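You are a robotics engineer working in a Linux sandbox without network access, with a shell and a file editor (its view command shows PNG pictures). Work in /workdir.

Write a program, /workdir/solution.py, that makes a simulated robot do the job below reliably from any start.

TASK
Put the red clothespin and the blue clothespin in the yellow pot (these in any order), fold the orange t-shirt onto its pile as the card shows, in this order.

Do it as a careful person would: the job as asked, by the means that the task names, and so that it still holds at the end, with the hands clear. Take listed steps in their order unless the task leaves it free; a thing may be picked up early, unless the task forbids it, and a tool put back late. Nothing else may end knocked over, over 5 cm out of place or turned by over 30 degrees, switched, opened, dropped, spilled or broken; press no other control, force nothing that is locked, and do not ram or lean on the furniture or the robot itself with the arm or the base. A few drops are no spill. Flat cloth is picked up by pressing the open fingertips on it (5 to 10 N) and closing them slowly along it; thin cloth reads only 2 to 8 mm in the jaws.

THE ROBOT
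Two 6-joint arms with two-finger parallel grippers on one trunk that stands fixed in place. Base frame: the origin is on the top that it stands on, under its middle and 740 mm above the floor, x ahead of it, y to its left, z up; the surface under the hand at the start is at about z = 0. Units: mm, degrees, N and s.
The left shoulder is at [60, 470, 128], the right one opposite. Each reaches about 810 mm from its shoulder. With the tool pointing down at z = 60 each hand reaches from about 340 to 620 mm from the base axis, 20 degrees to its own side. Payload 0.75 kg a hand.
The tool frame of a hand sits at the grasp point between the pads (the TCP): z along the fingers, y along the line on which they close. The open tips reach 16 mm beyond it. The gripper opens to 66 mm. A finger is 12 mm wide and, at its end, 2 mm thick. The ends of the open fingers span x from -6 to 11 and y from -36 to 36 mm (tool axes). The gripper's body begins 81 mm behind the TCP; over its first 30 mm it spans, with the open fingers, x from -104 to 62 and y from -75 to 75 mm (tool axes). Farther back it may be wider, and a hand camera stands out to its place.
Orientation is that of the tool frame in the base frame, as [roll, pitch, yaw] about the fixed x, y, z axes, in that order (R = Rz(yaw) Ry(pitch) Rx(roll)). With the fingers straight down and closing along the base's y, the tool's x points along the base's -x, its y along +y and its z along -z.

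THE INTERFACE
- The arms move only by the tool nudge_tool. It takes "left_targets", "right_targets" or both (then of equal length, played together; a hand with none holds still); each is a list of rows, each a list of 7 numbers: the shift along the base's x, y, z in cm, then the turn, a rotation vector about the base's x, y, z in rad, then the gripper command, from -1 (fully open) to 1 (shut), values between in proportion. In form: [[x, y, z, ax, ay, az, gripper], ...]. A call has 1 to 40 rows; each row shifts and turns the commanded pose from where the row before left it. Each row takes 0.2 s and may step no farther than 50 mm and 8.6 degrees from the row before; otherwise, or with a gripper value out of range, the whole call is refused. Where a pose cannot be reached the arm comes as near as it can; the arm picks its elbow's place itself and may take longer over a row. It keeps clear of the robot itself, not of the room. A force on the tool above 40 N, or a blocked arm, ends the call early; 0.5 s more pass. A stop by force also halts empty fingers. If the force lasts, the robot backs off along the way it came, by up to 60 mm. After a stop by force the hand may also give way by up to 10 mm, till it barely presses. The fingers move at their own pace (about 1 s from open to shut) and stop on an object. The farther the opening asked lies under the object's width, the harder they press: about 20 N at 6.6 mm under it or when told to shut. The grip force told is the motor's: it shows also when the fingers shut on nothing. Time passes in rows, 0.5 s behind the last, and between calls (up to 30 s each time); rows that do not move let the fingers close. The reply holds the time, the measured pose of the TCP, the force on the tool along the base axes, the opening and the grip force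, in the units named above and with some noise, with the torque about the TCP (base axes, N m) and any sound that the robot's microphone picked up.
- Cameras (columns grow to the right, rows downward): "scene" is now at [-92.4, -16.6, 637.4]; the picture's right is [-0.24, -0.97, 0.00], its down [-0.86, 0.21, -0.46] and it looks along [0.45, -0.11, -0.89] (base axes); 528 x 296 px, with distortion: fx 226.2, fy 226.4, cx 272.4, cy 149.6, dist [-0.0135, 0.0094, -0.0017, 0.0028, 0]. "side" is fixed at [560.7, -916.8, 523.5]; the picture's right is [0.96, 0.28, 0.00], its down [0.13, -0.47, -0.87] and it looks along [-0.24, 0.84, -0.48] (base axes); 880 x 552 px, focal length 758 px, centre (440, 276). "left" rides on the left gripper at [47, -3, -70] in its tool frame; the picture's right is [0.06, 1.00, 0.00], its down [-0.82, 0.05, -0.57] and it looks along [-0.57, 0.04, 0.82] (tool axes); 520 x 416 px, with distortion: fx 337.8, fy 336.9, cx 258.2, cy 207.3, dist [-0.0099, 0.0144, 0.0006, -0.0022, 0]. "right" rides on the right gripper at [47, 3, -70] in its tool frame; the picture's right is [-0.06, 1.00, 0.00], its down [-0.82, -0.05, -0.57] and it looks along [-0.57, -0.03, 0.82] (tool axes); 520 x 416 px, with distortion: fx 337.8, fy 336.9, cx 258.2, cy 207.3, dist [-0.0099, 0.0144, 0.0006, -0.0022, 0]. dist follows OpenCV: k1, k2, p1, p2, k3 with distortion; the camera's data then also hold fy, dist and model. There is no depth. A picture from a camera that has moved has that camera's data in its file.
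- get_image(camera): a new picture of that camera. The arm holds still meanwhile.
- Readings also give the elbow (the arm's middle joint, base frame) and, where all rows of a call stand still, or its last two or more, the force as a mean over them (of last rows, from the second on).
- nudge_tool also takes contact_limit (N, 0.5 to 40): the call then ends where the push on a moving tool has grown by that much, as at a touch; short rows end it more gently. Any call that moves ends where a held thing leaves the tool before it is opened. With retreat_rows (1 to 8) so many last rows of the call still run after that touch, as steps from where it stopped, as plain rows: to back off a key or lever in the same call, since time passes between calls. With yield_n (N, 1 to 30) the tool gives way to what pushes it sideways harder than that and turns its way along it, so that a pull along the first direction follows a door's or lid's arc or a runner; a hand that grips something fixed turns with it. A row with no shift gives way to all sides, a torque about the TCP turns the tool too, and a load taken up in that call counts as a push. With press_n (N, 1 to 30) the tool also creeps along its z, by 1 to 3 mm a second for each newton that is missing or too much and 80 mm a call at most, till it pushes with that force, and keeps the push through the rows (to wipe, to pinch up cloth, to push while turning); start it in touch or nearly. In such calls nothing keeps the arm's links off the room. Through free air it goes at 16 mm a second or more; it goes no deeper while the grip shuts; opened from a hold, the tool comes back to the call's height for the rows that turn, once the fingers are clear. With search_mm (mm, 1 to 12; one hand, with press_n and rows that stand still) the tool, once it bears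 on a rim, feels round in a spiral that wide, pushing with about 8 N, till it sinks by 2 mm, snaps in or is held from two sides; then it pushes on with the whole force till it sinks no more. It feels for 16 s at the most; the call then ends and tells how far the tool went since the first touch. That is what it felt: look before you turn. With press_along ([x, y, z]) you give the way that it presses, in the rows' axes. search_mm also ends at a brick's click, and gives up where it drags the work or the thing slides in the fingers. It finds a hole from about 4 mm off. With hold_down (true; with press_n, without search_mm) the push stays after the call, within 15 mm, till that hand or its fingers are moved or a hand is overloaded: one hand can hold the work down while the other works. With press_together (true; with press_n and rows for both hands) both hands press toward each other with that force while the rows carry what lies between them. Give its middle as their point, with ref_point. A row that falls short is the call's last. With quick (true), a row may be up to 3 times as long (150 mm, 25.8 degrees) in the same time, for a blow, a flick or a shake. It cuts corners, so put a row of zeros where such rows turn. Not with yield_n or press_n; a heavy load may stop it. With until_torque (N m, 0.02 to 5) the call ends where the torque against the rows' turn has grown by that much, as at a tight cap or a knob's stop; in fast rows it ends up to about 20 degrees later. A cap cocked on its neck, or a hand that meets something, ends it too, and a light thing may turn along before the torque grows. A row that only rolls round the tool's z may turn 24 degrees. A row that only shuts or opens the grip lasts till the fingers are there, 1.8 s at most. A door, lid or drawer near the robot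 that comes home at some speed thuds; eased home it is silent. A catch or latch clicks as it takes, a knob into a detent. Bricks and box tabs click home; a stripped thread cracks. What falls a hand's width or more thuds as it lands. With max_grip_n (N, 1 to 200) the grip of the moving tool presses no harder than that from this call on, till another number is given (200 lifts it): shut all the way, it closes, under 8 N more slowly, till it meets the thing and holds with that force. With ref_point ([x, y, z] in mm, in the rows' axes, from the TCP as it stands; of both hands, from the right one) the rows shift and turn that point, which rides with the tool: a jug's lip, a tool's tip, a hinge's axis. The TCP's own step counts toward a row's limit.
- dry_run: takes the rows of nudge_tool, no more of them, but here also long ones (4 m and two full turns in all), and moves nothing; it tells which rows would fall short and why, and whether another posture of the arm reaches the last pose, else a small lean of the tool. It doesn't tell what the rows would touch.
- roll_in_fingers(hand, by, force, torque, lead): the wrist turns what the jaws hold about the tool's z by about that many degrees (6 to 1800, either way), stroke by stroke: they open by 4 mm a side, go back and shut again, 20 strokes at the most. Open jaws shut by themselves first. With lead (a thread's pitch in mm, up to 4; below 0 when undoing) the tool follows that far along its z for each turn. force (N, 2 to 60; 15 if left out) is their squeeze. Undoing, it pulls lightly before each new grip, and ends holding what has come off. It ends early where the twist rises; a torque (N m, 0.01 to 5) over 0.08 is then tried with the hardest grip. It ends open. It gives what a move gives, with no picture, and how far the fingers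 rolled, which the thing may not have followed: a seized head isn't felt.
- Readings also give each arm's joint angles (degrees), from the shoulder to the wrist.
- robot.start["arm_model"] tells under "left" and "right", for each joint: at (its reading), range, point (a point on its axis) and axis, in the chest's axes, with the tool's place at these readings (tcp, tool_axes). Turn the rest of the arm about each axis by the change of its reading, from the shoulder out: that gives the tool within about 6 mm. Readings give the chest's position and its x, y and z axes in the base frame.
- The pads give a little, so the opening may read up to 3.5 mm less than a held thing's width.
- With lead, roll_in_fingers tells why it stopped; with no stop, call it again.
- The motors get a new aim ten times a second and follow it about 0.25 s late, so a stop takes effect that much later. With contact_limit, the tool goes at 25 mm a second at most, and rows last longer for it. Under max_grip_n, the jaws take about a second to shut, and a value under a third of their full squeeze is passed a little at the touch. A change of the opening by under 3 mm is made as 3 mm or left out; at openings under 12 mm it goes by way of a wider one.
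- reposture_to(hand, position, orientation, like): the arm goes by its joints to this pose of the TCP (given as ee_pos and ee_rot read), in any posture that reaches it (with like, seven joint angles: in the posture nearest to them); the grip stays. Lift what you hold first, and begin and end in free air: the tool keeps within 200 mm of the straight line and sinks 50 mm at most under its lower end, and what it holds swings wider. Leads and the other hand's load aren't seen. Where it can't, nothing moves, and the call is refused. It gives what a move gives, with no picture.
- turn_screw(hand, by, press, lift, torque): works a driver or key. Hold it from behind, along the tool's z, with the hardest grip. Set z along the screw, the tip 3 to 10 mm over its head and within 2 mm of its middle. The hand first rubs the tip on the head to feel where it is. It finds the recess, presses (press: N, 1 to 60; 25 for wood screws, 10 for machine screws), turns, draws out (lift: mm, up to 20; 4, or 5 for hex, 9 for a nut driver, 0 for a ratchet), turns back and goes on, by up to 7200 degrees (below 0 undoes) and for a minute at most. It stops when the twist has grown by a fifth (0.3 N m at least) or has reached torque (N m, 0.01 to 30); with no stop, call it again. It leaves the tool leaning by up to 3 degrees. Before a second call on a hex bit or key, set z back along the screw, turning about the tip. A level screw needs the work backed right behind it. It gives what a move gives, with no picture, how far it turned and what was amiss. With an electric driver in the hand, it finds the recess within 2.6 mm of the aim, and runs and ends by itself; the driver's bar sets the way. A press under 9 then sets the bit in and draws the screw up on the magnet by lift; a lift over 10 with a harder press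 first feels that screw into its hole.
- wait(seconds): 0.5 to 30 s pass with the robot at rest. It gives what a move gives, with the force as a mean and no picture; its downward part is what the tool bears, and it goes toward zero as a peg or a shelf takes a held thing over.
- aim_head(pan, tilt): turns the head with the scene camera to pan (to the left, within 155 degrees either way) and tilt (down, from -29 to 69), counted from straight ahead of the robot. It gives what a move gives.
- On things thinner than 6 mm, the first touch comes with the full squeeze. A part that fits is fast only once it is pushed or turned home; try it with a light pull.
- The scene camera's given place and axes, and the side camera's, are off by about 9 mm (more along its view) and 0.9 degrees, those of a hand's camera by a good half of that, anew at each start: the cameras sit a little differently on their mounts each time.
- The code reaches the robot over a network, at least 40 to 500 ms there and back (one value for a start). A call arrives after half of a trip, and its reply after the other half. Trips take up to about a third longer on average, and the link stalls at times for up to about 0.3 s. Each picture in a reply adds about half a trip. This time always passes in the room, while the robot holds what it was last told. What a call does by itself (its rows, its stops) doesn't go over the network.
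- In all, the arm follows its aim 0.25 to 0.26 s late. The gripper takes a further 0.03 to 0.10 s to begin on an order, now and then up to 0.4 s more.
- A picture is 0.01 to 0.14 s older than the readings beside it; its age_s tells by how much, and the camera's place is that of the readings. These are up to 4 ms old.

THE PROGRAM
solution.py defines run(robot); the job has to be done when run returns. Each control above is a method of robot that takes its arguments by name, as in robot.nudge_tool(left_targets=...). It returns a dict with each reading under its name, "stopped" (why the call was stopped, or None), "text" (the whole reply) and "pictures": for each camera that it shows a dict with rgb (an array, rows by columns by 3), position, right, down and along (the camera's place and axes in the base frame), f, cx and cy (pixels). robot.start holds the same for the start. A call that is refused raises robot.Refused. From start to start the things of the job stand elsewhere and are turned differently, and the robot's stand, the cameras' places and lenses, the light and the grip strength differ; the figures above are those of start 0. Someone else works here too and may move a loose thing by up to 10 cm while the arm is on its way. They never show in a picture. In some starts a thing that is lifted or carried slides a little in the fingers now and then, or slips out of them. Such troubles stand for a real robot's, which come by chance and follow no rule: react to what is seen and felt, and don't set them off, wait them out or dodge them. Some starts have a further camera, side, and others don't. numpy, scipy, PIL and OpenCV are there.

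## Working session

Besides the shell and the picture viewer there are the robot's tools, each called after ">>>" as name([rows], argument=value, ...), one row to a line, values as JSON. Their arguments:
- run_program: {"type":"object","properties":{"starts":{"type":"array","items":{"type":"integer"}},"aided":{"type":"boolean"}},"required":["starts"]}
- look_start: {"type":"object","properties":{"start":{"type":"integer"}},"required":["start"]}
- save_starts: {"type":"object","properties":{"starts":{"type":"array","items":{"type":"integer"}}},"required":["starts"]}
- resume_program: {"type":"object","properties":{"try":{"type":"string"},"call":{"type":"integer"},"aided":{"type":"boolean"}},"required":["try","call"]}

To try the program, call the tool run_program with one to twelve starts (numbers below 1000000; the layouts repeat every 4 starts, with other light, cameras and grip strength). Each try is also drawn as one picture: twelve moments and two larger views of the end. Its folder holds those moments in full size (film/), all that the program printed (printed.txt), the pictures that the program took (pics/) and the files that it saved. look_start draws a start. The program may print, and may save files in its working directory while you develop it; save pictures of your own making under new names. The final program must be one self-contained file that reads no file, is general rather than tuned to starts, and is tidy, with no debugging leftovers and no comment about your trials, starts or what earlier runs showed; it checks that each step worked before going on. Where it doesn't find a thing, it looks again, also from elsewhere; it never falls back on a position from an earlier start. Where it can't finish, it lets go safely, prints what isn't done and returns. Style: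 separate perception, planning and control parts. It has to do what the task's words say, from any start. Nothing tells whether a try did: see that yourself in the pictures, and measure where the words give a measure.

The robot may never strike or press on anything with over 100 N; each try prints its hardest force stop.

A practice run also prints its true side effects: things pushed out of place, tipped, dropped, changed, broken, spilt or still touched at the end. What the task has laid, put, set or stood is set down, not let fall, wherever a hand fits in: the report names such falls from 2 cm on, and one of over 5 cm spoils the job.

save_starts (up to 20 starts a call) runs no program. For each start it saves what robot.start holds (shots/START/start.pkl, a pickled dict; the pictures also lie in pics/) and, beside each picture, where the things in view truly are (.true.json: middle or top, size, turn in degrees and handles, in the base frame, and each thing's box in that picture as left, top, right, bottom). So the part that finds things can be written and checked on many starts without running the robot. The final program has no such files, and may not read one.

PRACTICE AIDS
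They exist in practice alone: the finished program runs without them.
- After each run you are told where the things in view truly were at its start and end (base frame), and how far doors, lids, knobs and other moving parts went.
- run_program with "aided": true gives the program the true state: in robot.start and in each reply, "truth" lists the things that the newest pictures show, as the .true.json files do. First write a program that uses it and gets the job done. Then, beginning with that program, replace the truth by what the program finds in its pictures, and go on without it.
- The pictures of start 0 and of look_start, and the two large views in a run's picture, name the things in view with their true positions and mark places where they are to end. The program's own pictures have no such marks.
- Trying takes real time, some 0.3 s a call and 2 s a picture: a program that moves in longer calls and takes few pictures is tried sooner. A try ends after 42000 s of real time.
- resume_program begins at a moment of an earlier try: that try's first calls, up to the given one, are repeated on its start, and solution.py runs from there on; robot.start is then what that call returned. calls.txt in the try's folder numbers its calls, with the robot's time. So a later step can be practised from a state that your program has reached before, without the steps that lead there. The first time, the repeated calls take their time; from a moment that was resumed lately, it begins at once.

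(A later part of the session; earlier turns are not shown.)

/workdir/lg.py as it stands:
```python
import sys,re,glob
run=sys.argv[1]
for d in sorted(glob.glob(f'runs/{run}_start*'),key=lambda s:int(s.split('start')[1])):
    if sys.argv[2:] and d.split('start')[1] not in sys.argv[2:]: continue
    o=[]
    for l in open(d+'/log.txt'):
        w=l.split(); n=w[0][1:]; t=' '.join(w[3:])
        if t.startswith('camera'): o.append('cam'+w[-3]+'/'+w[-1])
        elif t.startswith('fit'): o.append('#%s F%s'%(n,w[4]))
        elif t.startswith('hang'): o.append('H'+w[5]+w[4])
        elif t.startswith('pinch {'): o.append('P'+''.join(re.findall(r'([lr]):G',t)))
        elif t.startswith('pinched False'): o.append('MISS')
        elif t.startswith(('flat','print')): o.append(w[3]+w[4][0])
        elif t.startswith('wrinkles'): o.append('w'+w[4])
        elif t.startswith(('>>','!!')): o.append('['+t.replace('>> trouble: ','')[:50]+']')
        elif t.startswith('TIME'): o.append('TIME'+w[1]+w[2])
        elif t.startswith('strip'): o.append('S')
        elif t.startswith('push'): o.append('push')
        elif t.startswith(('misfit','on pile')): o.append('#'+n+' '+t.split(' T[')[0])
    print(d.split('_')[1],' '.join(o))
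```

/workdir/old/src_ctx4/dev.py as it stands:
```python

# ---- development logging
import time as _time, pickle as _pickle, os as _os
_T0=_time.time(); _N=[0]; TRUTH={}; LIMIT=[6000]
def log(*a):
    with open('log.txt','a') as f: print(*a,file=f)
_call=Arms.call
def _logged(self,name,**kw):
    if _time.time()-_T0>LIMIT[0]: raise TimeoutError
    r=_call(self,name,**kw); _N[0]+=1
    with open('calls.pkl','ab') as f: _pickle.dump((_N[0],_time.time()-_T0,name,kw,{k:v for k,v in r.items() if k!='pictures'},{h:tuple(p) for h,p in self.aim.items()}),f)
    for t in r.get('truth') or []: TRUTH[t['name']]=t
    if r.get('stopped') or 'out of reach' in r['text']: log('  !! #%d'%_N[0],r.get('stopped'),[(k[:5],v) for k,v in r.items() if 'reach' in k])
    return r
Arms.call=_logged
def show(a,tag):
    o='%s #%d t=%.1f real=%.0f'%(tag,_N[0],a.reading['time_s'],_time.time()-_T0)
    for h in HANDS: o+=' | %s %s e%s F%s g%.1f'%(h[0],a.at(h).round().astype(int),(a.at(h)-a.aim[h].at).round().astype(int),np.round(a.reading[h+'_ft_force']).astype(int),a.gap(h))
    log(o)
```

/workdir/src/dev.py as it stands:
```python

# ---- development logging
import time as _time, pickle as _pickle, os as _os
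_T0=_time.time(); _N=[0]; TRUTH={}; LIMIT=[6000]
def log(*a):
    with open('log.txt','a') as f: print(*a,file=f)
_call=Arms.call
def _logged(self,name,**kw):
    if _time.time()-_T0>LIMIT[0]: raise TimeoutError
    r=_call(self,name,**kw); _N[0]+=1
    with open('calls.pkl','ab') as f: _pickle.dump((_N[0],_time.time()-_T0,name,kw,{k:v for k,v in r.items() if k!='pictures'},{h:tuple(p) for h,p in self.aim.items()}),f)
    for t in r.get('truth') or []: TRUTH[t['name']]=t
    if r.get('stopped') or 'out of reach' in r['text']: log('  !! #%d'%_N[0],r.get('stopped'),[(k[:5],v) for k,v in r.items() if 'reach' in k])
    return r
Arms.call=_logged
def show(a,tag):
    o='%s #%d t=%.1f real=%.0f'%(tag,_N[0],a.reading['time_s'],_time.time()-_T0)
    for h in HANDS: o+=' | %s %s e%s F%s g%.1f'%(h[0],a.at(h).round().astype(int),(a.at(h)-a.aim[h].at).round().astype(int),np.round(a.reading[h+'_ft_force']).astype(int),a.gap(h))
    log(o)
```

```bash
cd /workdir; cat p/4control.py p/dev.py
```

```text
# ================================================================ control

ROW_TIME = .2
SAG = .02       # by how much a hand hangs below its command, for each millimetre of reach
MIRROR = np.diag([1., -1., 1.])


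class Arms:
    """Both arms and the head; keeps track of the commanded poses."""

    def __init__(self, robot):
        self.robot = robot
        self.reading = robot.start
        self.axes = np.eye(3)
        self.names = {'left': 'left', 'right': 'right', 'scene': 'scene'}
        self.aim = {hand: Pose(self.at(hand), self.turn(hand), OPENING) for hand in HANDS}
        self.misses = 0     # pinches in a row that came up empty

    def mirror(self):
        """Swaps left and right in all that is read and commanded from now on."""
        self.axes = MIRROR @ self.axes
        self.names.update(left=self.names['right'], right=self.names['left'])
        self.aim = {OTHER[hand]: Pose(MIRROR @ at, MIRROR @ turn @ MIRROR, gap)
                    for hand, (at, turn, gap) in self.aim.items()}

    def time(self):
        return self.reading['time_s']

    def turn(self, hand):
        angles = self.reading[self.names[hand] + '_ee_rot']
        return self.axes @ Rotation.from_euler('xyz', angles, degrees=True).as_matrix() @ self.axes

    def at(self, hand):
        return self.axes @ self.reading[self.names[hand] + '_ee_pos'] + TIP * self.turn(hand)[:, 2]

    def gap(self, hand):
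        return self.reading[self.names[hand] + '_finger_gap']

    def holds(self, hand, least=EMPTY):
        return self.aim[hand].gap == 0 and self.gap(hand) > least

    def held(self):
        return {hand: self.aim[hand]._replace(at=self.at(hand)) for hand in HANDS}

    def call(self, name, **arguments):
        try:
            reply = getattr(self.robot, name)(**arguments)
        except self.robot.Refused as refusal:
            raise Trouble(f'{name} was refused: {refusal}')
        if 'left_ee_pos' in reply:
            self.reading = reply
        return reply

    def picture(self, camera):
        picture = self.call('get_image', camera=self.names[camera])['pictures'][self.names[camera]]
        return {**picture, **{name: self.axes @ picture[name] for name in ('position', 'right', 'down', 'along')}}

    def aim_head(self, pan=0, tilt=60):
        self.call('aim_head', pan=pan * float(self.axes[1, 1]), tilt=tilt)

    @staticmethod
    def leg(starts, goals, speed, spin):
        """The poses, one row apart, by which the hands reach their goals together."""
        def between(start, goal, part):
            return Pose(start.at + (goal.at - start.at) * part,
                        spun(twist_between(start.turn, goal.turn) * part) @ start.turn, goal.gap)

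        def rows(olds, news):
            most = 1e-3
            for hand in goals:
                old, new = olds[hand], news[hand]
                step = new.at - old.at - TIP * (new.turn - old.turn)[:, 2]
                most = max(most, norm(step) / speed, math.degrees(norm(twist_between(old.turn, new.turn))) / spin)
            return most / ROW_TIME

        fine = 3 * math.ceil(rows(starts, goals))
        path = [starts]
        for part in np.arange(1, fine + 1) / fine:
            poses = {hand: between(starts[hand], goals[hand], part) for hand in goals}
            path.append({hand: unwound(hand, path[-1][hand], pose._replace(turn=reaching(hand, pose.at, pose.turn)))
                         for hand, pose in poses.items()})
        spent = np.cumsum([0] + [rows(old, new) for old, new in zip(path, path[1:])])
        count = math.ceil(spent[-1])
        places = np.interp(np.arange(1, count + 1) / count, spent / spent[-1], range(fine + 1))
        return [{hand: between(path[index][hand], path[index + 1][hand], place - index) for hand in goals}
                for place, index in zip(places, np.minimum(places.astype(int), fine - 1))]

    def move(self, ways, speed=240., spin=42., **options):
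        """Moves through lists of poses, in which a None keeps that value; raises if it is cut short."""
        if speed > 240 or spin > 42:
            options['quick'] = True
        poses = [{hand: self.aim[hand] for hand in ways}]
        for index in range(max(map(len, ways.values()))):
            goals = {hand: Pose(*(old if new is None else new for old, new in
                                  zip(poses[-1][hand], way[index] if index < len(way) else Pose())))
                     for hand, way in ways.items()}
            poses += self.leg(poses[-1], goals, speed, spin)
        for first in range(1, len(poses), 40):
            self.play(poses[first:first + 40], options)

    def play(self, poses, options):
        targets = {}
        for hand in poses[0]:
            track = [self.aim[hand]] + [pose[hand] for pose in poses]
            targets[self.names[hand] + '_targets'] = [
                [*(self.axes @ (new.at - old.at - TIP * (new.turn - old.turn)[:, 2]) / 10).tolist(),
                 *twist_between(self.axes @ old.turn, self.axes @ new.turn).tolist(),
                 float(np.clip(1 - 2 * new.gap / OPENING, -1, 1))]
                for old, new in zip(track, track[1:])]
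        try:
            reply = self.call('nudge_tool', **targets, **options)
        except Trouble:
            reply = self.call('wait', seconds=.5)       # a call that is broken off may have been played all the same
            if any(norm(self.at(hand) - pose.at) > max(norm(self.at(hand) - self.aim[hand].at), 25)
                   for hand, pose in poses[-1].items()):
                raise
        fault = reply['stopped'] or ('a pose was out of reach' if 'out of reach' in reply['text'] else None)
        for hand, pose in poses[-1].items():
            self.aim[hand] = Pose(self.at(hand), self.turn(hand), pose.gap) if fault or 'press_n' in options else pose
        if fault:
            raise Trouble(fault)

    def settle(self, goals, within=3.):
        """Takes out what the soft joints leave between the fingertips and their goals."""
        misses = {hand: goal - self.at(hand) for hand, goal in goals.items()}
        ways = {hand: [Pose(self.aim[hand].at + np.clip(miss, -25, 25))]
                for hand, miss in misses.items() if np.abs(miss).max() > within}
        if ways:
            self.move(ways)

    def park(self, hands=HANDS):
        """Opens the fingers, rises clear of the top's things and goes out of sight."""
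        ways = {}
        for hand in hands:
            at = self.aim[hand].at
            pulled_in = 60 if norm(at - SHOULDER[hand]) > 560 else 0
            ways[hand] = [Pose(point(at[:2] - pulled_in * outward(hand, at), max(at[2], 140))), parked(hand)]
        self.move(ways, speed=300, spin=70, max_grip_n=200)

    def try_pinch(self, grasps, tries):
        """Presses the open fingertips on cloth and shuts them; tries again where they get too little."""
        press = {'press_n': 7., 'press_along': [0, 0, -1]}
        for attempt in range(tries):
            if attempt:
                self.move({hand: [Pose(gap=grasp.gap - 10)] for hand, grasp in grasps.items()})
            self.move({hand: [stance(hand, grasp.at, z, grasp.yaw, grasp.lean, grasp.gap)
                              for z in (grasp.height + (40 if attempt else 110), grasp.height + 30, grasp.height)]
                       for hand, grasp in grasps.items()}, spin=60)
            self.settle({hand: point(grasp.at, grasp.height) for hand, grasp in grasps.items()})
            for _ in range(3):
                self.move({hand: [Pose()] * 5 for hand in grasps}, **press)
                if all(self.at(hand)[2] < grasp.height - 10 for hand, grasp in grasps.items()):
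                    break
            self.move({hand: [Pose(gap=0)] for hand in grasps}, **press)
            grasps = {hand: grasp._replace(at=grasp.at + grasp.deeper, gap=min(grasp.gap + 10, OPENING),
                                           firm=max(grasp.firm - 1.2, FIRM))
                      for hand, grasp in grasps.items() if not self.holds(hand, grasp.firm)}
            if not grasps:
                return True
            press['press_n'] += 1.5
        return False

    def pinch(self, grasps):
        self.misses = 0 if self.try_pinch(grasps, 3) else self.misses + 1
        if self.misses:
            raise Trouble('the fingers found no cloth')

    def grab(self, hand, grasp):
        """Takes the upper folds of a heap; where it is too low for that, pinches it."""
        self.move({hand: [stance(hand, grasp.at, grasp.height + z, grasp.yaw, gap=grasp.gap) for z in (130, 0)]
                         + [Pose(gap=0)]}, spin=60)
        if not self.holds(hand, FIRM):
            self.pinch({hand: grasp})

    def carry(self, ways, **options):
        self.move(ways, **options)
        if not all(map(self.holds, ways)):
            raise Trouble('what was held slipped out')

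    def let_go(self, hands, gap=30., aside=np.zeros(3)):
        """Opens a little, draws the fingers out from the cloth and parks."""
        self.move({hand: [Pose(gap=gap), Pose(self.aim[hand].at + aside),
                          Pose(self.aim[hand].at + aside + 25 * UP - 70 * self.aim[hand].turn[:, 2])] for hand in hands})
        self.park(hands)

    def set_down(self, y):
        """Lays what the hands still hold on the top, around a y."""
        holding = [hand for hand in HANDS if self.holds(hand)]
        idle = [hand for hand in HANDS if hand not in holding]
        if idle:
            self.let_go(idle, OPENING)
        if holding:
            ways = {}
            for hand in holding:
                xy = np.array([220., y + (90. if len(holding) == 2 else 30.) * SIDE[hand]])
                yaw = heading(outward(hand, xy))
                ways[hand] = [Pose(self.aim[hand].at + 60 * UP), stance(hand, xy, 130, yaw), stance(hand, xy, 40, yaw)]
            self.move(ways, speed=180)
            self.let_go(holding)

    def feel_top(self, hand):
        """Lets the fingertips sink till they rest on the top; returns the height that they read there."""
        for _ in range(6):
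            before = self.at(hand)[2]
            self.move({hand: [Pose()] * 6}, press_n=7., press_along=[0, 0, -1])
            height = self.at(hand)[2]
            if height < -4 or before - 2 < height < 16:
                return max(height, -2.)
        raise Trouble('the fingers do not get down to the top')

    def push(self, hand, touches, clearance):
        """Slides a thing along the top with the open fingers' ends, leaned so that they meet it low down."""
        def pose(touch, back, height):
            at, inward = touch
            return stance(hand, at - back * inward, height, yaw + wrap(heading(inward) - yaw, 180), 32 * inward, OPENING)

        (first, inward), last = touches[0], touches[-1]
        yaw = yaw_for(hand, first, turned(inward))
        self.move({hand: [pose(touches[0], 45, height) for height in (140, 20)]}, spin=60)
        z = self.feel_top(hand) + clearance + SAG * norm(first - SHOULDER[hand][:2])
        self.move({hand: [pose(touches[0], 45, z + 8), pose(touches[0], 25, z)] + [pose(touch, 0, z) for touch in touches]},
                  speed=105)
        self.move({hand: [pose(last, 25, z + 8), pose(last, 40, 150)]})
        self.park([hand])

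    def set_pin(self, hand, spot, height):
        """Lowers a held pin to the height at which it was gripped, and lets go."""
        self.settle({hand: point(spot, 62)}, 1.5)
        self.carry({hand: [Pose(self.aim[hand].at + (height + 12 - self.at(hand)[2]) * UP)]}, speed=100)
        self.settle({hand: point(spot, height + 6)}, 2)
        self.move({hand: [Pose(gap=self.gap(hand) + 9), Pose(self.aim[hand].at + 80 * UP)]})
        self.park([hand])




# ---- development logging
import time as _time, pickle as _pickle, functools as _ft
_T0=_time.time(); _N=[0]; TRUTH={}; LIMIT=[11500]; LOCAL=[False]; _A=[None]
class Stop(Exception): pass
def fmt(x):
    if isinstance(x,np.ndarray): return 'mask%d'%area(x) if x.dtype==bool else str(np.round(x).astype(int).tolist()).replace(' ','')
    if isinstance(x,Fit): return 'fit %d o%s up%d s%.3f'%(x.score,fmt(x.frame.origin),heading(x.frame.up),x.frame.scale)
    if isinstance(x,Box): return 'box(%s %d %dx%d)'%(fmt(x.middle),heading(x.axis),x.length,x.width)
    if isinstance(x,Grasp): return 'G(%s y%d g%d)'%(fmt(x.at),x.yaw,x.gap)
    if isinstance(x,dict): return '{'+' '.join('%s:%s'%(k[0],fmt(v)) for k,v in x.items())+'}'
    if isinstance(x,(tuple,list)): return '('+' '.join(map(fmt,x))+')'
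    if isinstance(x,(float,np.floating)): return '%.0f'%x
    return str(x)[:40]
def log(*a):
    with open('log.txt','a') as f: print('#%d t%.0f r%d'%(_N[0],_A[0].reading['time_s'],(_time.time()-_T0)/60),*[x if isinstance(x,str) else fmt(x) for x in a],file=f)
_call=Arms.call
def _logged(self,name,**kw):
    _A[0]=self; LOCAL[0]='setbox' in vars(type(self.robot))
    if _time.time()-_T0>LIMIT[0]: raise Stop
    r=_call(self,name,**kw); _N[0]+=1
    with open('calls.pkl','ab') as f: _pickle.dump((_N[0],_time.time()-_T0,name,kw,{k:v for k,v in r.items() if k!='pictures'},{h:tuple(p) for h,p in self.aim.items()}),f)
    for t in r.get('truth') or []: TRUTH[t['name']]=t
    if r.get('stopped') or 'out of reach' in r['text']: log('  !!',str(r.get('stopped')),str([(k[:5],v) for k,v in r.items() if 'reach' in k]),hands())
    return r
Arms.call=_logged
def hands():
    a=_A[0]; return ' | '.join('%s %s e%s L%d g%.1f'%(h[0],fmt(a.at(h)),fmt(a.at(h)-a.aim[h].at+1e-9),math.degrees(math.acos(min(1,-a.turn(h)[2,2]))),a.gap(h)) for h in HANDS if norm(a.at(h)-parked(h).at)>40)
def snap(*cams):
    a=_A[0]
    if LOCAL[0]: return
    for c in cams:
        if c!='side' or 'side' in a.robot.start['pictures']: a.call('get_image',camera=a.names.get(c,c))
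def truth():
    t=TRUTH.get('orange t-shirt')
    return '' if not t else 'T%s open %.2f top %d'%(fmt(np.array(t['own_corners']+[t['neck']])[:,:2]),t['lies_open'],t['top_z'])
def safely(f,*a,**k):
    try: f(*a,**k)
    except Stop: raise
    except Exception as e: log('HOOK',repr(e))
def watch(owner,name,after=None,before=None):
    old=getattr(owner,name) if owner else globals()[name]
    def new(*a,**k):
        if before: safely(before,*a,**k)
        r=old(*a,**k)
        if after: safely(after,r,*a,**k)
        return r
    setattr(owner,name,new) if owner else globals().__setitem__(name,new)
watch(None,'fit_shirt',lambda r,m:log(r,m,truth()))
watch(Scene,'wrinkles',lambda r,*a:log('wrinkles %.1f'%r))
watch(None,'diagonal_drape',lambda r,l,*a:a and log('span',a,r.span,truth()))
watch(Landmarks,'track',lambda r,l,m,f,*a:log('track',r.origin,'%.1f'%heading(r.up),'neck',r.place(0,416),truth()))
watch(Scene,'way_into_pot',lambda r,s,c,h,p,q:log('way',r,s.pot(),h,[np.array(TRUTH[n]['centre']) for n in ('pot',c+' clothespin') if n in TRUTH]))
watch(Arms,'carry',lambda r,a,w,**k:snap('side') if len(w)>1 else 0)
watch(None,'lies_flat',lambda r,f,m,l:log('flat',r,[f.frame.local(p.at[:2]) for p in m.values()],'%.1f %.1f %.1f %.1f'%(f.seen('hem',1,(156,0)),f.seen('side',1),f.seen('sleeve',1),f.seen('shoulder',1))))
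watch(Scene,'shows_print',lambda r,*a:log('print',r))
watch(None,'fit_camera',lambda r,p,t,q:log('camera',r[0],len(t),'res %.1f'%np.abs(View(p,*r).pixels(t)-q).mean()))
watch(Scene,'hanging_length',lambda r,*a:log('hang',r,hands(),truth()))
watch(Arms,'try_pinch',lambda r,a,g,n:(log('pinched',r,hands()),snap(*g)),lambda a,g,n:log('pinch',g))
watch(Arms,'push',lambda r,a,*p:log('push',p[0],p[1][0][0],heading(p[1][0][1]),p[1][-1][0],heading(p[1][-1][1])))
watch(Arms,'let_go',None,lambda a,h,*r:log('let go',hands()))
watch(Job,'fold',lambda r,*a:snap('side'))
watch(Job,'track_pile',lambda r,j:log('pile',j.pile,[np.array(TRUTH[n]['centre'][:2]+[TRUTH[n]['yaw']-90]) for n in TRUTH if 'folded' in n]))
watch(None,'strip_misses',lambda r,m,f:log('strip',np.array(list(r.values()))[:,[0,4,7,10,14]],f.origin,heading(f.up),truth()))
watch(None,'packet_faults',lambda r,m,f,p:log('packet',r,[edges_at(m,f,u=u)[0] for u in (-62,0,62)],truth()))
watch(Job,'pick_pin',lambda r,j,h,c,p,z:log('pin',c,p,r,hands()))
watch(Scene,'in_pot',lambda r,s,c:log('in pot',c,r,[np.array(TRUTH[n]['centre']) for n in ('pot',c+' clothespin') if n in TRUTH]))
watch(Job,'recover',None,lambda j:log('RECOVER',hands()))
watch(None,'lay_faults',lambda r,m,p:(log('on pile',r,box_of(m).facing(p.axis),p,truth()),snap('side')))
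watch(None,'drawing_miss',lambda r,m,p,h,g,a:log('draw',h,r,'goal',g,'at',a))
watch(Job,'slide_pile',lambda r,j,g:snap('side'))
def extend(t): LIMIT[0]=max(LIMIT[0],t)
watch(Job,'lay_by_side',None,lambda *a:extend(12300))
watch(Job,'fold',None,lambda *a:extend(13800))
watch(Job,'lay_on_pile',None,lambda *a:extend(14400))
def print(*a,_p=print,**k):
    if 'file' in k: return _p(*a,**k)
    log('>>',' '.join(map(str,a)))
_put=Job.put_pin
Job.put_pin=lambda j,*a: None if LOCAL[0] else _put(j,*a)
_run=run
def run(robot):
    try: _run(robot)
    except Stop: log('TIME')
    except Exception:
        import traceback; log('CRASH',traceback.format_exc())
```

```bash
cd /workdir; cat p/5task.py
```

```text
# ================================================================ the job

PATIENCE = 1050.    # seconds, after which the shirt is not spread anew
LAY_LIMITS = np.array([25., 25., 15.])      # for the size, the edges and what sticks out
LAY_MARGINS = np.array([4., 5., 1.])        # kept from these limits as long as there is time to fold again


class Job:
    """Looks, has the steps planned and done, and checks each of them."""

    def __init__(self, robot):
        self.arms = Arms(robot)
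        self.camera = ()
        self.edge = None
        self.pile = None
        self.pile_home = None
        self.pile_away = False
        self.load = None        # the outline of the shirt while it lies on the pile
        self.clearance = 4.     # of the fingertips over the top when they push the pile
        self.guesses = 0        # grasps in a row at cloth whose shape was not made out

    # ---------------------------------------------------------------- looking

    def look(self):
        return Scene(View(self.arms.picture('scene'), *self.camera), self.edge)

    def hand_look(self, hand):
        return Scene(View(self.arms.picture(hand)), self.edge)

    def find(self, what, finder):
        """A scene and what the finder sees in it; if need be the head is turned for another look."""
        for pan, tilt in ((None, None), (0, 60), (-25, 55), (25, 55)):
            if pan is not None:
                self.arms.aim_head(pan, tilt)
            scene = self.look()
            found = finder(scene)
            if pan:
                self.arms.aim_head()
            if found is not None:
                return scene, found
        raise Trouble(f'{what} is not in sight')

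    def shirt(self, *heights):
        return self.find('the t-shirt', lambda scene: scene.shirt(*heights))

    def get_ready(self):
        """Clears the view; where the pile stands on the right, the job is done in mirror image."""
        arms = self.arms
        arms.aim_head()
        arms.move({hand: [Pose(point(at[:2] - 60 * outward(hand, at), max(at[2], 200))), parked(hand)]
                   for hand, (at, _, _) in arms.held().items()}, spin=60)
        if self.find('the pile', Scene.pile)[1].middle[1] < 0:
            arms.mirror()

    def calibrate(self):
        """Shows the head camera the fingertips at some places, to learn how it sits on its mount."""
        arms = self.arms
        picture = arms.picture('scene')
        view = View(picture)
        scene = Scene(view)
        heap, self.edge = scene.shirt(70), scene.edge
        tips, pixels = [], []
        for x, y in ((150, 115), (130, 200), (255, 215), (385, 185)):
            spots = {hand: np.array([x, y * SIDE[hand]]) for hand in HANDS}
            spots = {hand: spot for hand, spot in spots.items()
                     if heap is None or area(heap) > HEAP_AREA or np.linalg.norm(GRID[heap] - spot, axis=1).min() > 40}
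            if not spots:
                continue
            aways = {hand: unit(spot - view.eye[:2]) for hand, spot in spots.items()}
            arms.move({hand: [stance(hand, spot, z, heading(aways[hand]), -22 * aways[hand], 0.) for z in (140, 72)]
                       for hand, spot in spots.items()}, speed=300, spin=70)
            shown = View(arms.picture('scene'))
            for hand in spots:
                pixel = find_fingertips(shown, arms.at(hand), arms.turn(hand))
                if pixel is not None:
                    tips.append(arms.at(hand))
                    pixels.append(pixel)
            arms.move({hand: [Pose(arms.aim[hand].at + 70 * UP)] for hand in spots}, speed=300)
        arms.park()
        if len(tips) < 3:
            raise Trouble('the fingertips were not seen')
        self.camera = fit_camera(picture, np.array(tips), np.array(pixels))
        self.edge = self.look().front_edge()

    # ---------------------------------------------------------------- the clothespins

    def pick_pin(self, hand, colour, pin, floor):
        """Grips a pin that lies at some height; returns its box as the hand's camera saw it, pointing as the hand does."""
        arms = self.arms
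        for _ in range(4):
            yaw = yaw_for(hand, pin.middle, turned(pin.axis))
            arms.move({hand: [stance(hand, pin.middle - 22 * compass(yaw), floor + z, yaw, gap=46.) for z in (116, 46)]},
                      spin=60)
            seen = self.hand_look(hand).pin(colour, floor + 13)
            if seen is None:
                raise Trouble(f'the {colour} clothespin is no longer there')
            pin, before = seen, pin
            if norm(pin.middle - before.middle) < 30:
                break
        yaw = yaw_for(hand, pin.middle, turned(pin.axis))
        arms.move({hand: [stance(hand, pin.middle - (arms.at(hand) - arms.aim[hand].at)[:2], floor + 32, yaw)]})
        arms.settle({hand: point(pin.middle, floor + 30)}, 2)
        arms.move({hand: [Pose(arms.aim[hand].at - 25 * UP)]}, speed=100)
        arms.settle({hand: point(pin.middle, floor + 5)})
        arms.move({hand: [Pose(gap=0)]}, max_grip_n=14)
        if not 7 < arms.gap(hand) < 26:
            arms.move({hand: [Pose(gap=46.)]})
            raise Trouble(f'the {colour} clothespin was missed')
        return pin._replace(axis=compass(yaw))

    def aim_at_pot(self, hand, colour, pin, pot, aside):
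        """Brings the held pin over the pot; returns where the fingertips have to go down."""
        arms = self.arms
        for _ in range(3):
            pot = pot.facing(pin.axis)
            beside = aside * turned(pot.axis)
            arms.carry({hand: [stance(hand, pot.middle + beside, 66, heading(pot.axis))]}, speed=160)
            way = self.hand_look(hand).way_into_pot(colour, arms.at(hand), pin, pot)
            if way is not None and norm(way + beside) < 28:
                return arms.at(hand)[:2] + way + beside
            arms.carry({hand: [stance(hand, pin.middle, 66, heading(pin.axis))]}, speed=160)
            pot = self.find('the pot', Scene.pot)[1]
        raise Trouble('the pot is not under the hand')

    def look_into(self, pot):
        """Looks from above with a hand's camera."""
        hand = min(HANDS, key=lambda hand: norm(pot.middle - SHOULDER[hand][:2]))
        way = pot.facing(outward(hand, pot.middle)).axis
        self.arms.move({hand: [stance(hand, pot.middle - 18 * way, 165, heading(way), -20 * way)]}, spin=60)
        scene = self.hand_look(hand)
        self.arms.park([hand])
        return scene

    def put_pin(self, colour, aside):
        arms = self.arms
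        scene, pot = self.find('the pot', Scene.pot)
        outside = pot.beyond(GRID) > 4
        pin = scene.pin(colour, within=outside)
        if pin is None:
            above = self.look_into(pot)
            if above.in_pot(colour):
                return
            pin = above.pin(colour, POT_HEIGHT / 2) or self.find(
                f'the {colour} clothespin', lambda scene: scene.pin(colour, within=outside))[1]
        floor = POT_HEIGHT / 2 if pot.beyond(pin.middle) < 0 else 0.
        hand = min(HANDS, key=lambda hand: max(norm(at - SHOULDER[hand][:2]) for at in (pin.middle, pot.middle)))
        pin = self.pick_pin(hand, colour, pin, floor)
        spot, height = pin.middle, arms.at(hand)[2]
        try:
            arms.carry({hand: [Pose(arms.aim[hand].at + (58 - floor / 2) * UP)]}, speed=160)
            spot = self.aim_at_pot(hand, colour, pin, pot, aside)
            height -= floor
        finally:
            if arms.holds(hand):
                arms.set_pin(hand, spot, height)
        if not self.look_into(self.find('the pot', Scene.pot)[1]).in_pot(colour):
            raise Trouble(f'the {colour} clothespin does not lie in the pot')

    # ---------------------------------------------------------------- spreading the shirt

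    def unfold(self, hand, at_corner, lane):
        """Takes the lowest tip, hand after hand, until the shirt is held by a diagonal, and lays it out."""
        arms = self.arms
        for turn in range(6):
            arms.carry({hand: [Pose(arms.aim[hand].at + 100 * UP), hang_pose(hand)]}, spin=50)
            length = self.look().hanging_length(arms.at(hand))
            ready = at_corner and length > 430 - 10 * turn
            arms.carry({hand: trail_way(hand, length, lane, not ready)}, speed=220, spin=50)
            held, other = arms.at(hand)[:2], OTHER[hand]
            if not ready:
                arms.let_go([hand], 50.)
            tip, inward = tip_of(self.shirt(4)[1], lambda points: points @ compass(-58 * SIDE[hand]))
            if not can_pinch(other, tip, self.edge, 700) or ready and norm(tip - held) < 190:
                raise Trouble('the lowest tip lies out of reach')
            arms.pinch({other: tip_grasp(other, tip, inward)})
            if ready:
                return self.lay_by_diagonal(lane)
            hand, at_corner = other, True
        raise Trouble('the t-shirt does not come loose')

    def lay_by_diagonal(self, lane):
        """Draws the hands apart and lays the shirt down."""
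        arms = self.arms
        arms.carry(raising_ways(arms.held(), diagonal_drape(lane), self.edge), speed=220)
        drape = diagonal_drape(lane, norm(arms.at(HEM_HAND) - arms.at(COLLAR_HAND)))
        arms.carry(laying_ways(arms.held(), drape, self.edge), speed=190)
        arms.let_go(HANDS)

    def lay_by_side(self, grasps, lane):
        """Turns the shirt over like a page and draws it flat; the hands keep their hold."""
        arms, drape = self.arms, side_drape(grasps, lane)
        arms.pinch(grasps)
        arms.carry(raising_ways(arms.held(), drape, self.edge), speed=220)
        arms.carry(laying_ways(arms.held(), drape, self.edge), speed=190)

    def take_up(self, mask, fit, pot, lane):
        """Lifts the shirt by the best place that offers, and lays it out anew."""
        clear = mask if pot is None else mask & (pot.beyond(GRID) > 35)
        heaped = area(mask) < HEAP_AREA or area(mask & (self.pile.beyond(GRID) < 0)) > 3000
        if heaped:
            hand, grasp = heap_grasp(clear, self.edge, self.pile)
            self.arms.grab(hand, grasp)
        else:
            corner = None if self.arms.misses else corner_grasp(mask, fit, self.edge)
            hand, grasp = corner or stray_grasp(clear, self.edge, self.guesses)
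            self.guesses = 0 if corner else self.guesses + 1
            self.arms.pinch({hand: grasp})
        self.unfold(hand, not heaped, lane)

    def spread(self):
        """Brings the shirt flat and face down; returns its frame while the hands still hold its near edge."""
        laid, wrinkles = 0, 7.5     # the longer it takes, the less is asked
        while self.arms.time() < PATIENCE:
            scene, mask = self.shirt(4)
            pot = scene.pot()
            fit, lane = fit_shirt(mask), free_lane(pot, self.pile)
            grasps = side_grasps(mask, fit, self.edge)
            if grasps is None or self.arms.misses > 1:
                self.take_up(mask, fit, pot, lane)
                continue
            self.lay_by_side(grasps, lane)
            laid, self.guesses = laid + 1, 0
            scene, mask = self.shirt(4)
            fit = fit_shirt(mask)
            if lies_flat(fit, self.arms.held(), min(2 * laid, 16)) and not scene.shows_print(fit.frame):
                if scene.wrinkles(fit.frame) < wrinkles:
                    return fit.frame
                wrinkles += 4
            self.arms.let_go(HANDS)
        raise Trouble('the t-shirt does not come to lie flat')

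    # ---------------------------------------------------------------- folding

    def fold(self, fold):
        """Carries what the hands hold over to the fold's ends and lets go; returns the shirt's patch."""
        arms = self.arms
        way = unit(fold.ends[HEM_HAND] - arms.at(HEM_HAND)[:2])
        arms.carry(fold_ways(arms.held(), fold), speed=140)
        arms.settle({hand: point(end, fold.height) for hand, end in fold.ends.items()}, 4)
        arms.let_go(HANDS, 16., point(18 * way, 14))
        return self.shirt(2, 12)[1]

    def fold_up(self):
        """Spreads and folds the shirt; returns its landmarks and its frame."""
        arms = self.arms
        frame = self.spread()
        mask = self.fold(side_fold(frame, arms.held(), NEAR))
        fit = fit_shirt(mask)
        grasps = side_grasps(mask, fit, self.edge, FLAP_GAP)
        if grasps is None or fit.frame.up @ frame.up < .97 or np.abs(strip_misses(mask, fit.frame)[NEAR]).max() > 22:
            raise Trouble('the near side did not fold in')
        marks = Landmarks(mask, fit.frame, lasting_part)
        arms.pinch(grasps)
        frame = marks.track(self.shirt(2, 12)[1], fit.frame)
        mask = self.fold(side_fold(frame, arms.held(), FAR))
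        frame = marks.track(mask, frame)
        if np.abs(strip_misses(mask, frame)[FAR]).max() > 25:
            raise Trouble('the far side did not fold in')
        grasps, fold = hem_fold(mask, frame)
        arms.pinch(grasps)
        frame = marks.track(self.fold(fold), frame, CHEST_PRINT[1])
        if max(packet_faults(self.shirt(4, 30)[1], frame, self.pile)) > 35:
            raise Trouble('the hem did not fold up squarely')
        return marks, frame

    # ---------------------------------------------------------------- the pile

    def track_pile(self):
        """Takes the pile's place from a picture; while the shirt covers it, from how that has moved."""
        scene, pile = self.look(), self.pile
        box, mask = scene.pile(), scene.shirt_on_pile()
        if box and max(abs(box.length - pile.length), abs(box.width - pile.width)) < 15:
            self.pile = pile._replace(middle=box.middle, axis=box.axis)
        elif mask is not None and self.load:
            frame = self.load.follow(mask, pile.axis)
            self.pile = pile._replace(middle=frame.origin, axis=frame.up)
        elif mask is not None and pile.beyond(GRID[mask].mean(0)) < 0:
            self.load = Landmarks(mask, Frame(pile.middle, pile.axis))

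    def slide_pile(self, goal):
        for _ in range(5):
            self.track_pile()
            if abs(goal.middle[1] - self.pile.middle[1]) < 20:
                return
            hand, touches, end = pile_push(self.pile, goal)
            try:
                self.arms.push(hand, touches, self.clearance)
            except Trouble:
                self.clearance = min(self.clearance + 2, 9)     # leaned fingers that rub the top dig in
                raise
            self.pile = end
        raise Trouble('the pile does not slide')

    def draw_onto_pile(self, length):
        """Draws the held shirt on, stop by stop, and corrects each hand by where its folded end is seen."""
        arms, shifts = self.arms, {hand: np.zeros(3) for hand in HANDS}
        for pair in drawing_pairs(self.pile, length):
            arms.carry({hand: [pose._replace(at=pose.at + shifts[hand])] for hand, pose in pair.items()}, speed=150)
            scene = self.shirt(arms.at(HEM_HAND)[2])[0]
            for hand, pose in pair.items():
                at = arms.at(hand)
                shifts[hand] += drawing_miss(scene.shirt(at[2] + 3), self.pile, hand, pose.at, at)
        arms.let_go(HANDS, 22., point(30 * self.pile.axis, 8))

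    def lay_on_pile(self, marks, frame):
        arms = self.arms
        self.pile = self.find('the pile', Scene.pile)[1]
        self.pile_home, self.pile_away, self.load = self.pile_home or self.pile, True, None
        self.slide_pile(dock_for(packet_grasps(self.shirt(4, 16)[1], frame), self.pile))
        mask = self.shirt(4, 16)[1]
        frame = marks.track(mask, frame, CHEST_PRINT[1])
        grasps = packet_grasps(mask, frame)
        arms.pinch(grasps)
        arms.carry(packet_ways(grasps, frame, self.pile), speed=150)
        self.pile = self.pile._replace(middle=self.pile.middle + 2 * self.pile.axis)
        self.draw_onto_pile(np.mean(packet_lengths(mask, frame)))
        scene, mask = self.find('the t-shirt', Scene.shirt_on_pile)
        limits = LAY_LIMITS - LAY_MARGINS * (arms.time() < PATIENCE / 2)
        if any(lay_faults(mask, self.pile) > limits) or scene.pile(5000):
            raise Trouble('the t-shirt does not lie neatly on the pile')

    def put_pile_back(self):
        if self.pile_away:
            self.slide_pile(self.pile_home)
            self.pile_away = False

    def do_shirt(self):
        self.put_pile_back()
        self.pile = self.pile or self.find('the pile', Scene.pile)[1]
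        self.lay_on_pile(*self.fold_up())

    # ---------------------------------------------------------------- all of it

    def insist(self, step, tries, until=math.inf):
        """Tells whether a step worked within so many tries and so much time; after a failure the hands let go."""
        for _ in range(tries):
            try:
                step()
                return True
            except Trouble as trouble:
                print('trouble:', trouble)
                self.recover()
            if self.arms.time() > until:
                break
        return False

    def recover(self):
        for _ in range(3):
            try:
                return self.arms.set_down(-90. if self.pile_away else 0.)
            except Trouble as trouble:
                print('trouble:', trouble)

    def do(self):
        """Returns what is left undone."""
        self.insist(self.get_ready, 2)
        self.insist(self.calibrate, 2)
        undone = [f'the {colour} clothespin is not in the pot' for colour, aside in (('blue', 16), ('red', -16))
                  if not self.insist(lambda: self.put_pin(colour, aside), 4)]
        if not self.insist(self.do_shirt, 20, PATIENCE):
            undone.append('the t-shirt is not folded on its pile')
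        if not self.insist(self.put_pile_back, 3):
            undone.append('the pile is not back in its place')
        return undone


def run(robot):
    undone = Job(robot).do()
    print('Not done: ' + '; '.join(undone) if undone else 'Done.')
```

```bash
cd /workdir; cat tmp/t4.py; echo ------; cat tmp/t3.py; echo ------; cat dv.py; echo -----; cat tmp/l3.py; echo ----; cat mkp.sh; cat py; cat ed.py
```

```text
# every fit picture of some starts, with the grasps that followed
from dv import *
run=sys.argv[1]; ims=[];lab=[];k=2.2
for st in sys.argv[2:]:
    st,*rng=st.split(':'); lo,hi=(int(rng[0]),int(rng[1])) if rng else (0,999)
    d=f'runs/{run}_start{st}'; L=open(d+'/log.txt').read().splitlines()
    for i,l in enumerate(L):
        w=l.split(); n=int(w[0][1:])
        if w[3]!='fit' or not lo<=n<=hi: continue
        q=max(c for c in picmap(d) if c<=n and 'scene' in picmap(d)[c]); im=top(scene(d,q),4,k); marks(im,np.array(eval(re.search(r'T(\S+)',l)[1])),k)
        if i+1<len(L) and ' pinch ' in L[i+1]:
            for h,p,y,g in re.findall(r'([lr]):G\((\S+) y(-?\d+) g(\d+)',L[i+1]):
                p=np.array(eval(p),float); c=compass(int(y)+90)*int(g)/2; cv2.line(im,tuple(map(int,px(p+c,k))),tuple(map(int,px(p-c,k))),(0,0,255) if h=='l' else (0,140,0),2)
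        ims.append(im); lab.append(f'{st}#{n} F{w[4]}')
tile(ims,7,'tmp/a.png',lab)
------
from dv import *
def slope_mask(s,pile,along,z):
    r=(GRID-pile.middle)@pile.axis; Z=np.interp(r,(-100,along),(PILE_HEIGHT+10,z))
    return solid(Sheet(s.view,s.white,np.dstack([GRID,Z])).mask('orange')&s.top,6000)
def line(m,pile,end):
    fr=Frame(pile.middle,pile.axis); rows=np.arange(-85,end-25,10.); E=np.array([edges_at(m,fr,v=r) for r in rows]); b,a=np.polyfit(rows,E.mean(1),1)
    return a+b*end,a-85*b,math.degrees(b)
ims=[];lab=[];k=1.
for d in sorted(glob.glob('runs/034_start*')):
    L=open(d+'/log.txt').read().splitlines(); on=[l for l in L if ' on pile ' in l]
    if not on: continue
    l=on[0]; g=list(map(float,re.findall(r'box\(\[(-?\d+),(-?\d+)\] (-?\d+) (\d+)x(\d+)',l)[1])); pile=Box(np.array(g[:2]),compass(g[2]),g[3],g[4]); fr=Frame(pile.middle,pile.axis)
    D=[l for l in L if ' draw ' in l][:8]; o=[]
    for a,b in zip(D[::2],D[1::2]):
        n=int(a.split()[0][1:]); q=max(c for c in picmap(d) if c<=n and 'scene' in picmap(d)[c]); s=scene(d,q); A,B=(np.array(eval(x.split()[-1]),float) for x in (a,b))
        mid=(A+B)/2; u,v=fr.local(mid[:2]); m=slope_mask(s,pile,v,mid[2]+3); e=np.mean([edges_at(m,fr,u=x)[1] for x in (-48,48)])
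        o.append('h(%+3.0f %+4.1f°) c(%+3.0f %+3.0f %+4.1f°) e%+3.0f'%(u,heading((A-B)[:2])-90-g[2],*line(m,pile,e),e-v))
    n=int(l.split()[0][1:]); m=scene(d,n).shirt_on_pile(); e=np.mean([edges_at(m,fr,u=x)[1] for x in (-48,48)])
    print(d[-2:],' | '.join(o),'|| c(%+3.0f %+3.0f %+4.1f°) e%+3.0f'%(*line(m,pile,e),e-v))
------
import sys,re; sys.path.insert(0,'/workdir')
from rd import *
exec(''.join(open(f'/workdir/p/{n}.py').read() for n in ('1geometry','2perception','3planning')))
def camera_of(d):
    if os.path.exists(d+'/cam.pkl'): return pickle.load(open(d+'/cam.pkl','rb'))
    C={c[0]:c for c in calls(d)}; n1=int([l for l in open(d+'/log.txt') if ' camera ' in l][0].split()[0][1:])
    sc=[(n,s) for n,s in picmap(d).items() if n<=n1]; tips=[];px=[]
    for n,s in sc[1:]:
        r=[c for k,c in sorted(C.items()) if k<=n and 'left_ee_pos' in c[4]][-1][4]; v=View(pic(s))
        for h in HANDS:
            R=Rotation.from_euler('xyz',r[h+'_ee_rot'],degrees=True).as_matrix(); at=np.array(r[h+'_ee_pos'])+16*R[:,2]
            if r[h+'_finger_gap']<25 and at[2]<130:
                p=find_fingertips(v,at,R)
                if p is not None: tips.append(at); px.append(p)
    cam=fit_camera(pic(sc[0][1]),np.array(tips),np.array(px)); pickle.dump(cam,open(d+'/cam.pkl','wb')); return cam
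_M={}
def picmap(d):
    if d not in _M:
        g=[c[0] for c in calls(d) if c[2]=='get_image']; f=[s for s in sorted(glob.glob(d+'/pics/*.png'),key=lambda s:int(os.path.basename(s).split('_')[0])) if not os.path.basename(s).startswith('000')]
        _M[d]=dict(zip(g,f[len(f)-len(g):]))
    return _M[d]
def scene(d,n,edge=None): return Scene(View(pic(picmap(d)[n]),*camera_of(d)),edge)
X0,X1,Y0,Y1=540,-10,310,-310
def top(s,z=4,k=2.):
    G=np.stack(np.mgrid[X0:X1:-k,Y0:Y1:-k],-1).astype(float); im=s.view.sample(s.view.rgb,np.insert(G,2,z,-1))
    return np.ascontiguousarray(np.clip(im/s.white*215,0,255).astype(np.uint8))
def px(p,k=2.): return np.round((np.array([X0,Y0])-np.asarray(p)[...,:2])/k)[...,::-1].astype('i4')
def fitlines(d):
    for l in open(d+'/log.txt'):
        w=l.split()
        if w[3]=='fit':
            m=re.search(r'T(\S+)',l); yield int(w[0][1:]),(np.array(eval(m[1])) if m else None),l
def marks(im,T,k=2.):
    if T is not None:
        for p,t in zip(T,'HHSSN'): cv2.putText(im,t,tuple(map(int,px(p,k)+(-4,4))),0,.4,(0,0,0),1)
def choose(m,F,s):
    g=side_grasps(m,F,s.edge)
    if g: return 'side',g
    if area(m)<HEAP_AREA: return 'heap',{}
    g=corner_grasp(m,F,s.edge)
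    if g: return 'corner',dict([g])
    return 'stray',dict([stray_grasp(m,s.edge)])
-----
# kinematic smoke test of the later stages, cloth switched off
import sys,os; sys.path.insert(0,'/workdir')
import loc,numpy as np
import robot as RB, cloth as C
for seed in map(int,sys.argv[1:]):
    out=f'/workdir/loc/{seed}'; r=RB.Robot(seed,out=out,aided=True,state=(205,-10,-90,False),noise=0.3); os.chdir(out)
    m=loc.load('/workdir/solution.py'); run=C.J.run; C.J.run=lambda n:None
    m.find_fingertips=lambda v,at,R:v.pixels(at); job=m.Job(r); job.get_ready(); job.calibrate(); job.pile=job.find('pile',m.Scene.pile)[1]
    m.Arms.holds=lambda s,h,l=0: s.aim[h].gap==0
    sc,mask=job.shirt(4); fit=m.fit_shirt(mask); lane=m.free_lane(sc.pot(),job.pile); fr=fit.frame; A=job.arms
    def stage(n): print(seed,n,'t%.0f'%r.t,[w for w in r.warn if 'presses' not in w[1]][:6]); r.warn.clear()
    stage('cal')
    h,g=m.heap_grasp(mask,job.edge,job.pile); A.grab(h,g); m.lay_faults=lambda *a:(0,0,0)
    m.Scene.hanging_length=lambda *a:480.; tip_of=m.tip_of; n=[0]
    def fake(mask,merit):
        n[0]+=1; s=(-1,1)[n[0]%2==0]; return np.array([335.,-25*s]),m.compass(122*s)
    m.tip_of=fake; job.unfold(h,False,lane); stage('unfold'); m.tip_of=tip_of
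    g={'left':m.grasp_along('left',np.array([140.,281]),m.compass(-56),50.,0),'right':m.grasp_along('right',np.array([435.,102]),m.compass(171),44.,0)}
    job.lay_by_side(g,lane); A.let_go(m.HANDS); stage('diag side')
    g=m.side_grasps(mask,fit,job.edge); job.lay_by_side(g,lane); stage('side'); print([fr.local(p.at[:2]).round() for p in A.held().values()])
    job.fold(m.side_fold(fr,A.held(),-1)); stage('near')
    A.pinch(g); job.fold(m.side_fold(fr,A.held(),1)); stage('far')
    body=m.drawn(fr.place(np.array([(-64,0),(62,0),(92,420),(-92,420)])))
    g,f=m.hem_fold(body,fr); A.pinch(g); job.fold(f); stage('hem')
    body=m.drawn(fr.place(np.array([(-88,222),(88,222),(92,420),(-92,420)])))
    m.drawing_miss=lambda *a:np.zeros(3); sc.pile=lambda *a:None; job.shirt=lambda *a:(sc,body); find=job.find; job.find=lambda w,f:(sc,body) if "shirt" in w else find(w,f); C.X[:C.N,2]=-500
    m.Landmarks.track=lambda s,k,f,v=0:f; m.snap=getattr(m,"snap",None); job.lay_on_pile(m.Landmarks(body,fr),fr); stage('pile'); print(np.round(r.pile))
    job.put_pile_back(); stage('back'); print(np.round(r.pile))
    C.J.run=run; os.chdir('/workdir')
----
#!/bin/bash
# mkp.sh [extra files]: builds solution.py from p/
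cd /workdir; cat p/[1-5]*.py "$@" > ${OUT:-solution.py}
#!/bin/bash
PYTHONPATH=/workdir:$PYTHONPATH exec python3 "$@"
def sub(f,*pairs):
    s=open(f).read()
    for a,b in pairs:
        assert s.count(a)==1,(f,s.count(a),a); s=s.replace(a,b)
    open(f,'w').write(s)
def between(f,a,b,new):
    s=open(f).read(); i=s.index(a); j=s.index(b,i); open(f,'w').write(s[:i]+new+s[j:])
```

```bash
cd /workdir; python3 lg.py 034 85 94 90 | cut -c1-900
```

```text
start85 cam7/0.6 #60 F-449 Hr266 Pl Hl424 Pr #88 F689 Plr #99 F181 flatF #102 F688 Pr Hr520 Pl #125 F710 Plr #136 F408 flatF #139 F663 Pr Hr522 Pl #162 F711 Pr Hr492 Pl #183 F786 Plr #194 F225 flatF #197 F594 Pr Hr518 Pl #220 F-335 Pl Hl518 Pr #241 F750 Plr #252 F507 flatT printT #255 F992 Plr TIMEt486r206
start90 cam6/0.4 #59 F-512 Hr332 Pl Hl496 Pr #87 F22 Pl Hl508 Pr #108 F972 Plr #121 F584 flatT printT #124 F974 Plr #135 F701 flatT printF w1.7 #142 F903 S Plr S [the far side did not fold in] #159 F202 Pl Hl466 [the lowest tip lies out of reach] #174 F-974 Hr338 Pl Hl510 Pr #202 F-29 Pr Hr522 Pl #223 F153 Pl Hl498 Pr #244 F116 Pl Hl482 Pr #265 F303 Pl Hl434 Pr #291 F608 Pr Hr522 Pl #312 F818 Plr #323 F340 flatF #326 F733 Plr TIMEt551r230
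start94 cam7/0.3 #60 F-557 Hr326 Pl Hl506 Pr #88 F60 Pl Hl522 Pr #109 F734 Plr #130 F392 flatF #133 F829 Plr #144 F697 flatT printF w6.9 #151 F891 S Plr S Plr push Plr #214 on pile (22 24 14) box([299,134] -11 231x185) box([307,137] -15 208x171) [the t-shirt does not lie neatly on the pile] push push #234 F44 Pl Hl436 Pr Hr500 Pl #275 F299 Pl Hl512 Pr #296 F750 Plr #309 F206 flatF #312 F528 Pr Hr518 Pl #333 F873 Plr #344 F608 flatT printT #347 F957 Plr TIMEt589r240
```

```bash
cd /workdir; ./py tmp/t4.py 034 85 94:230:350 && echo ok
```

```text
ok
```

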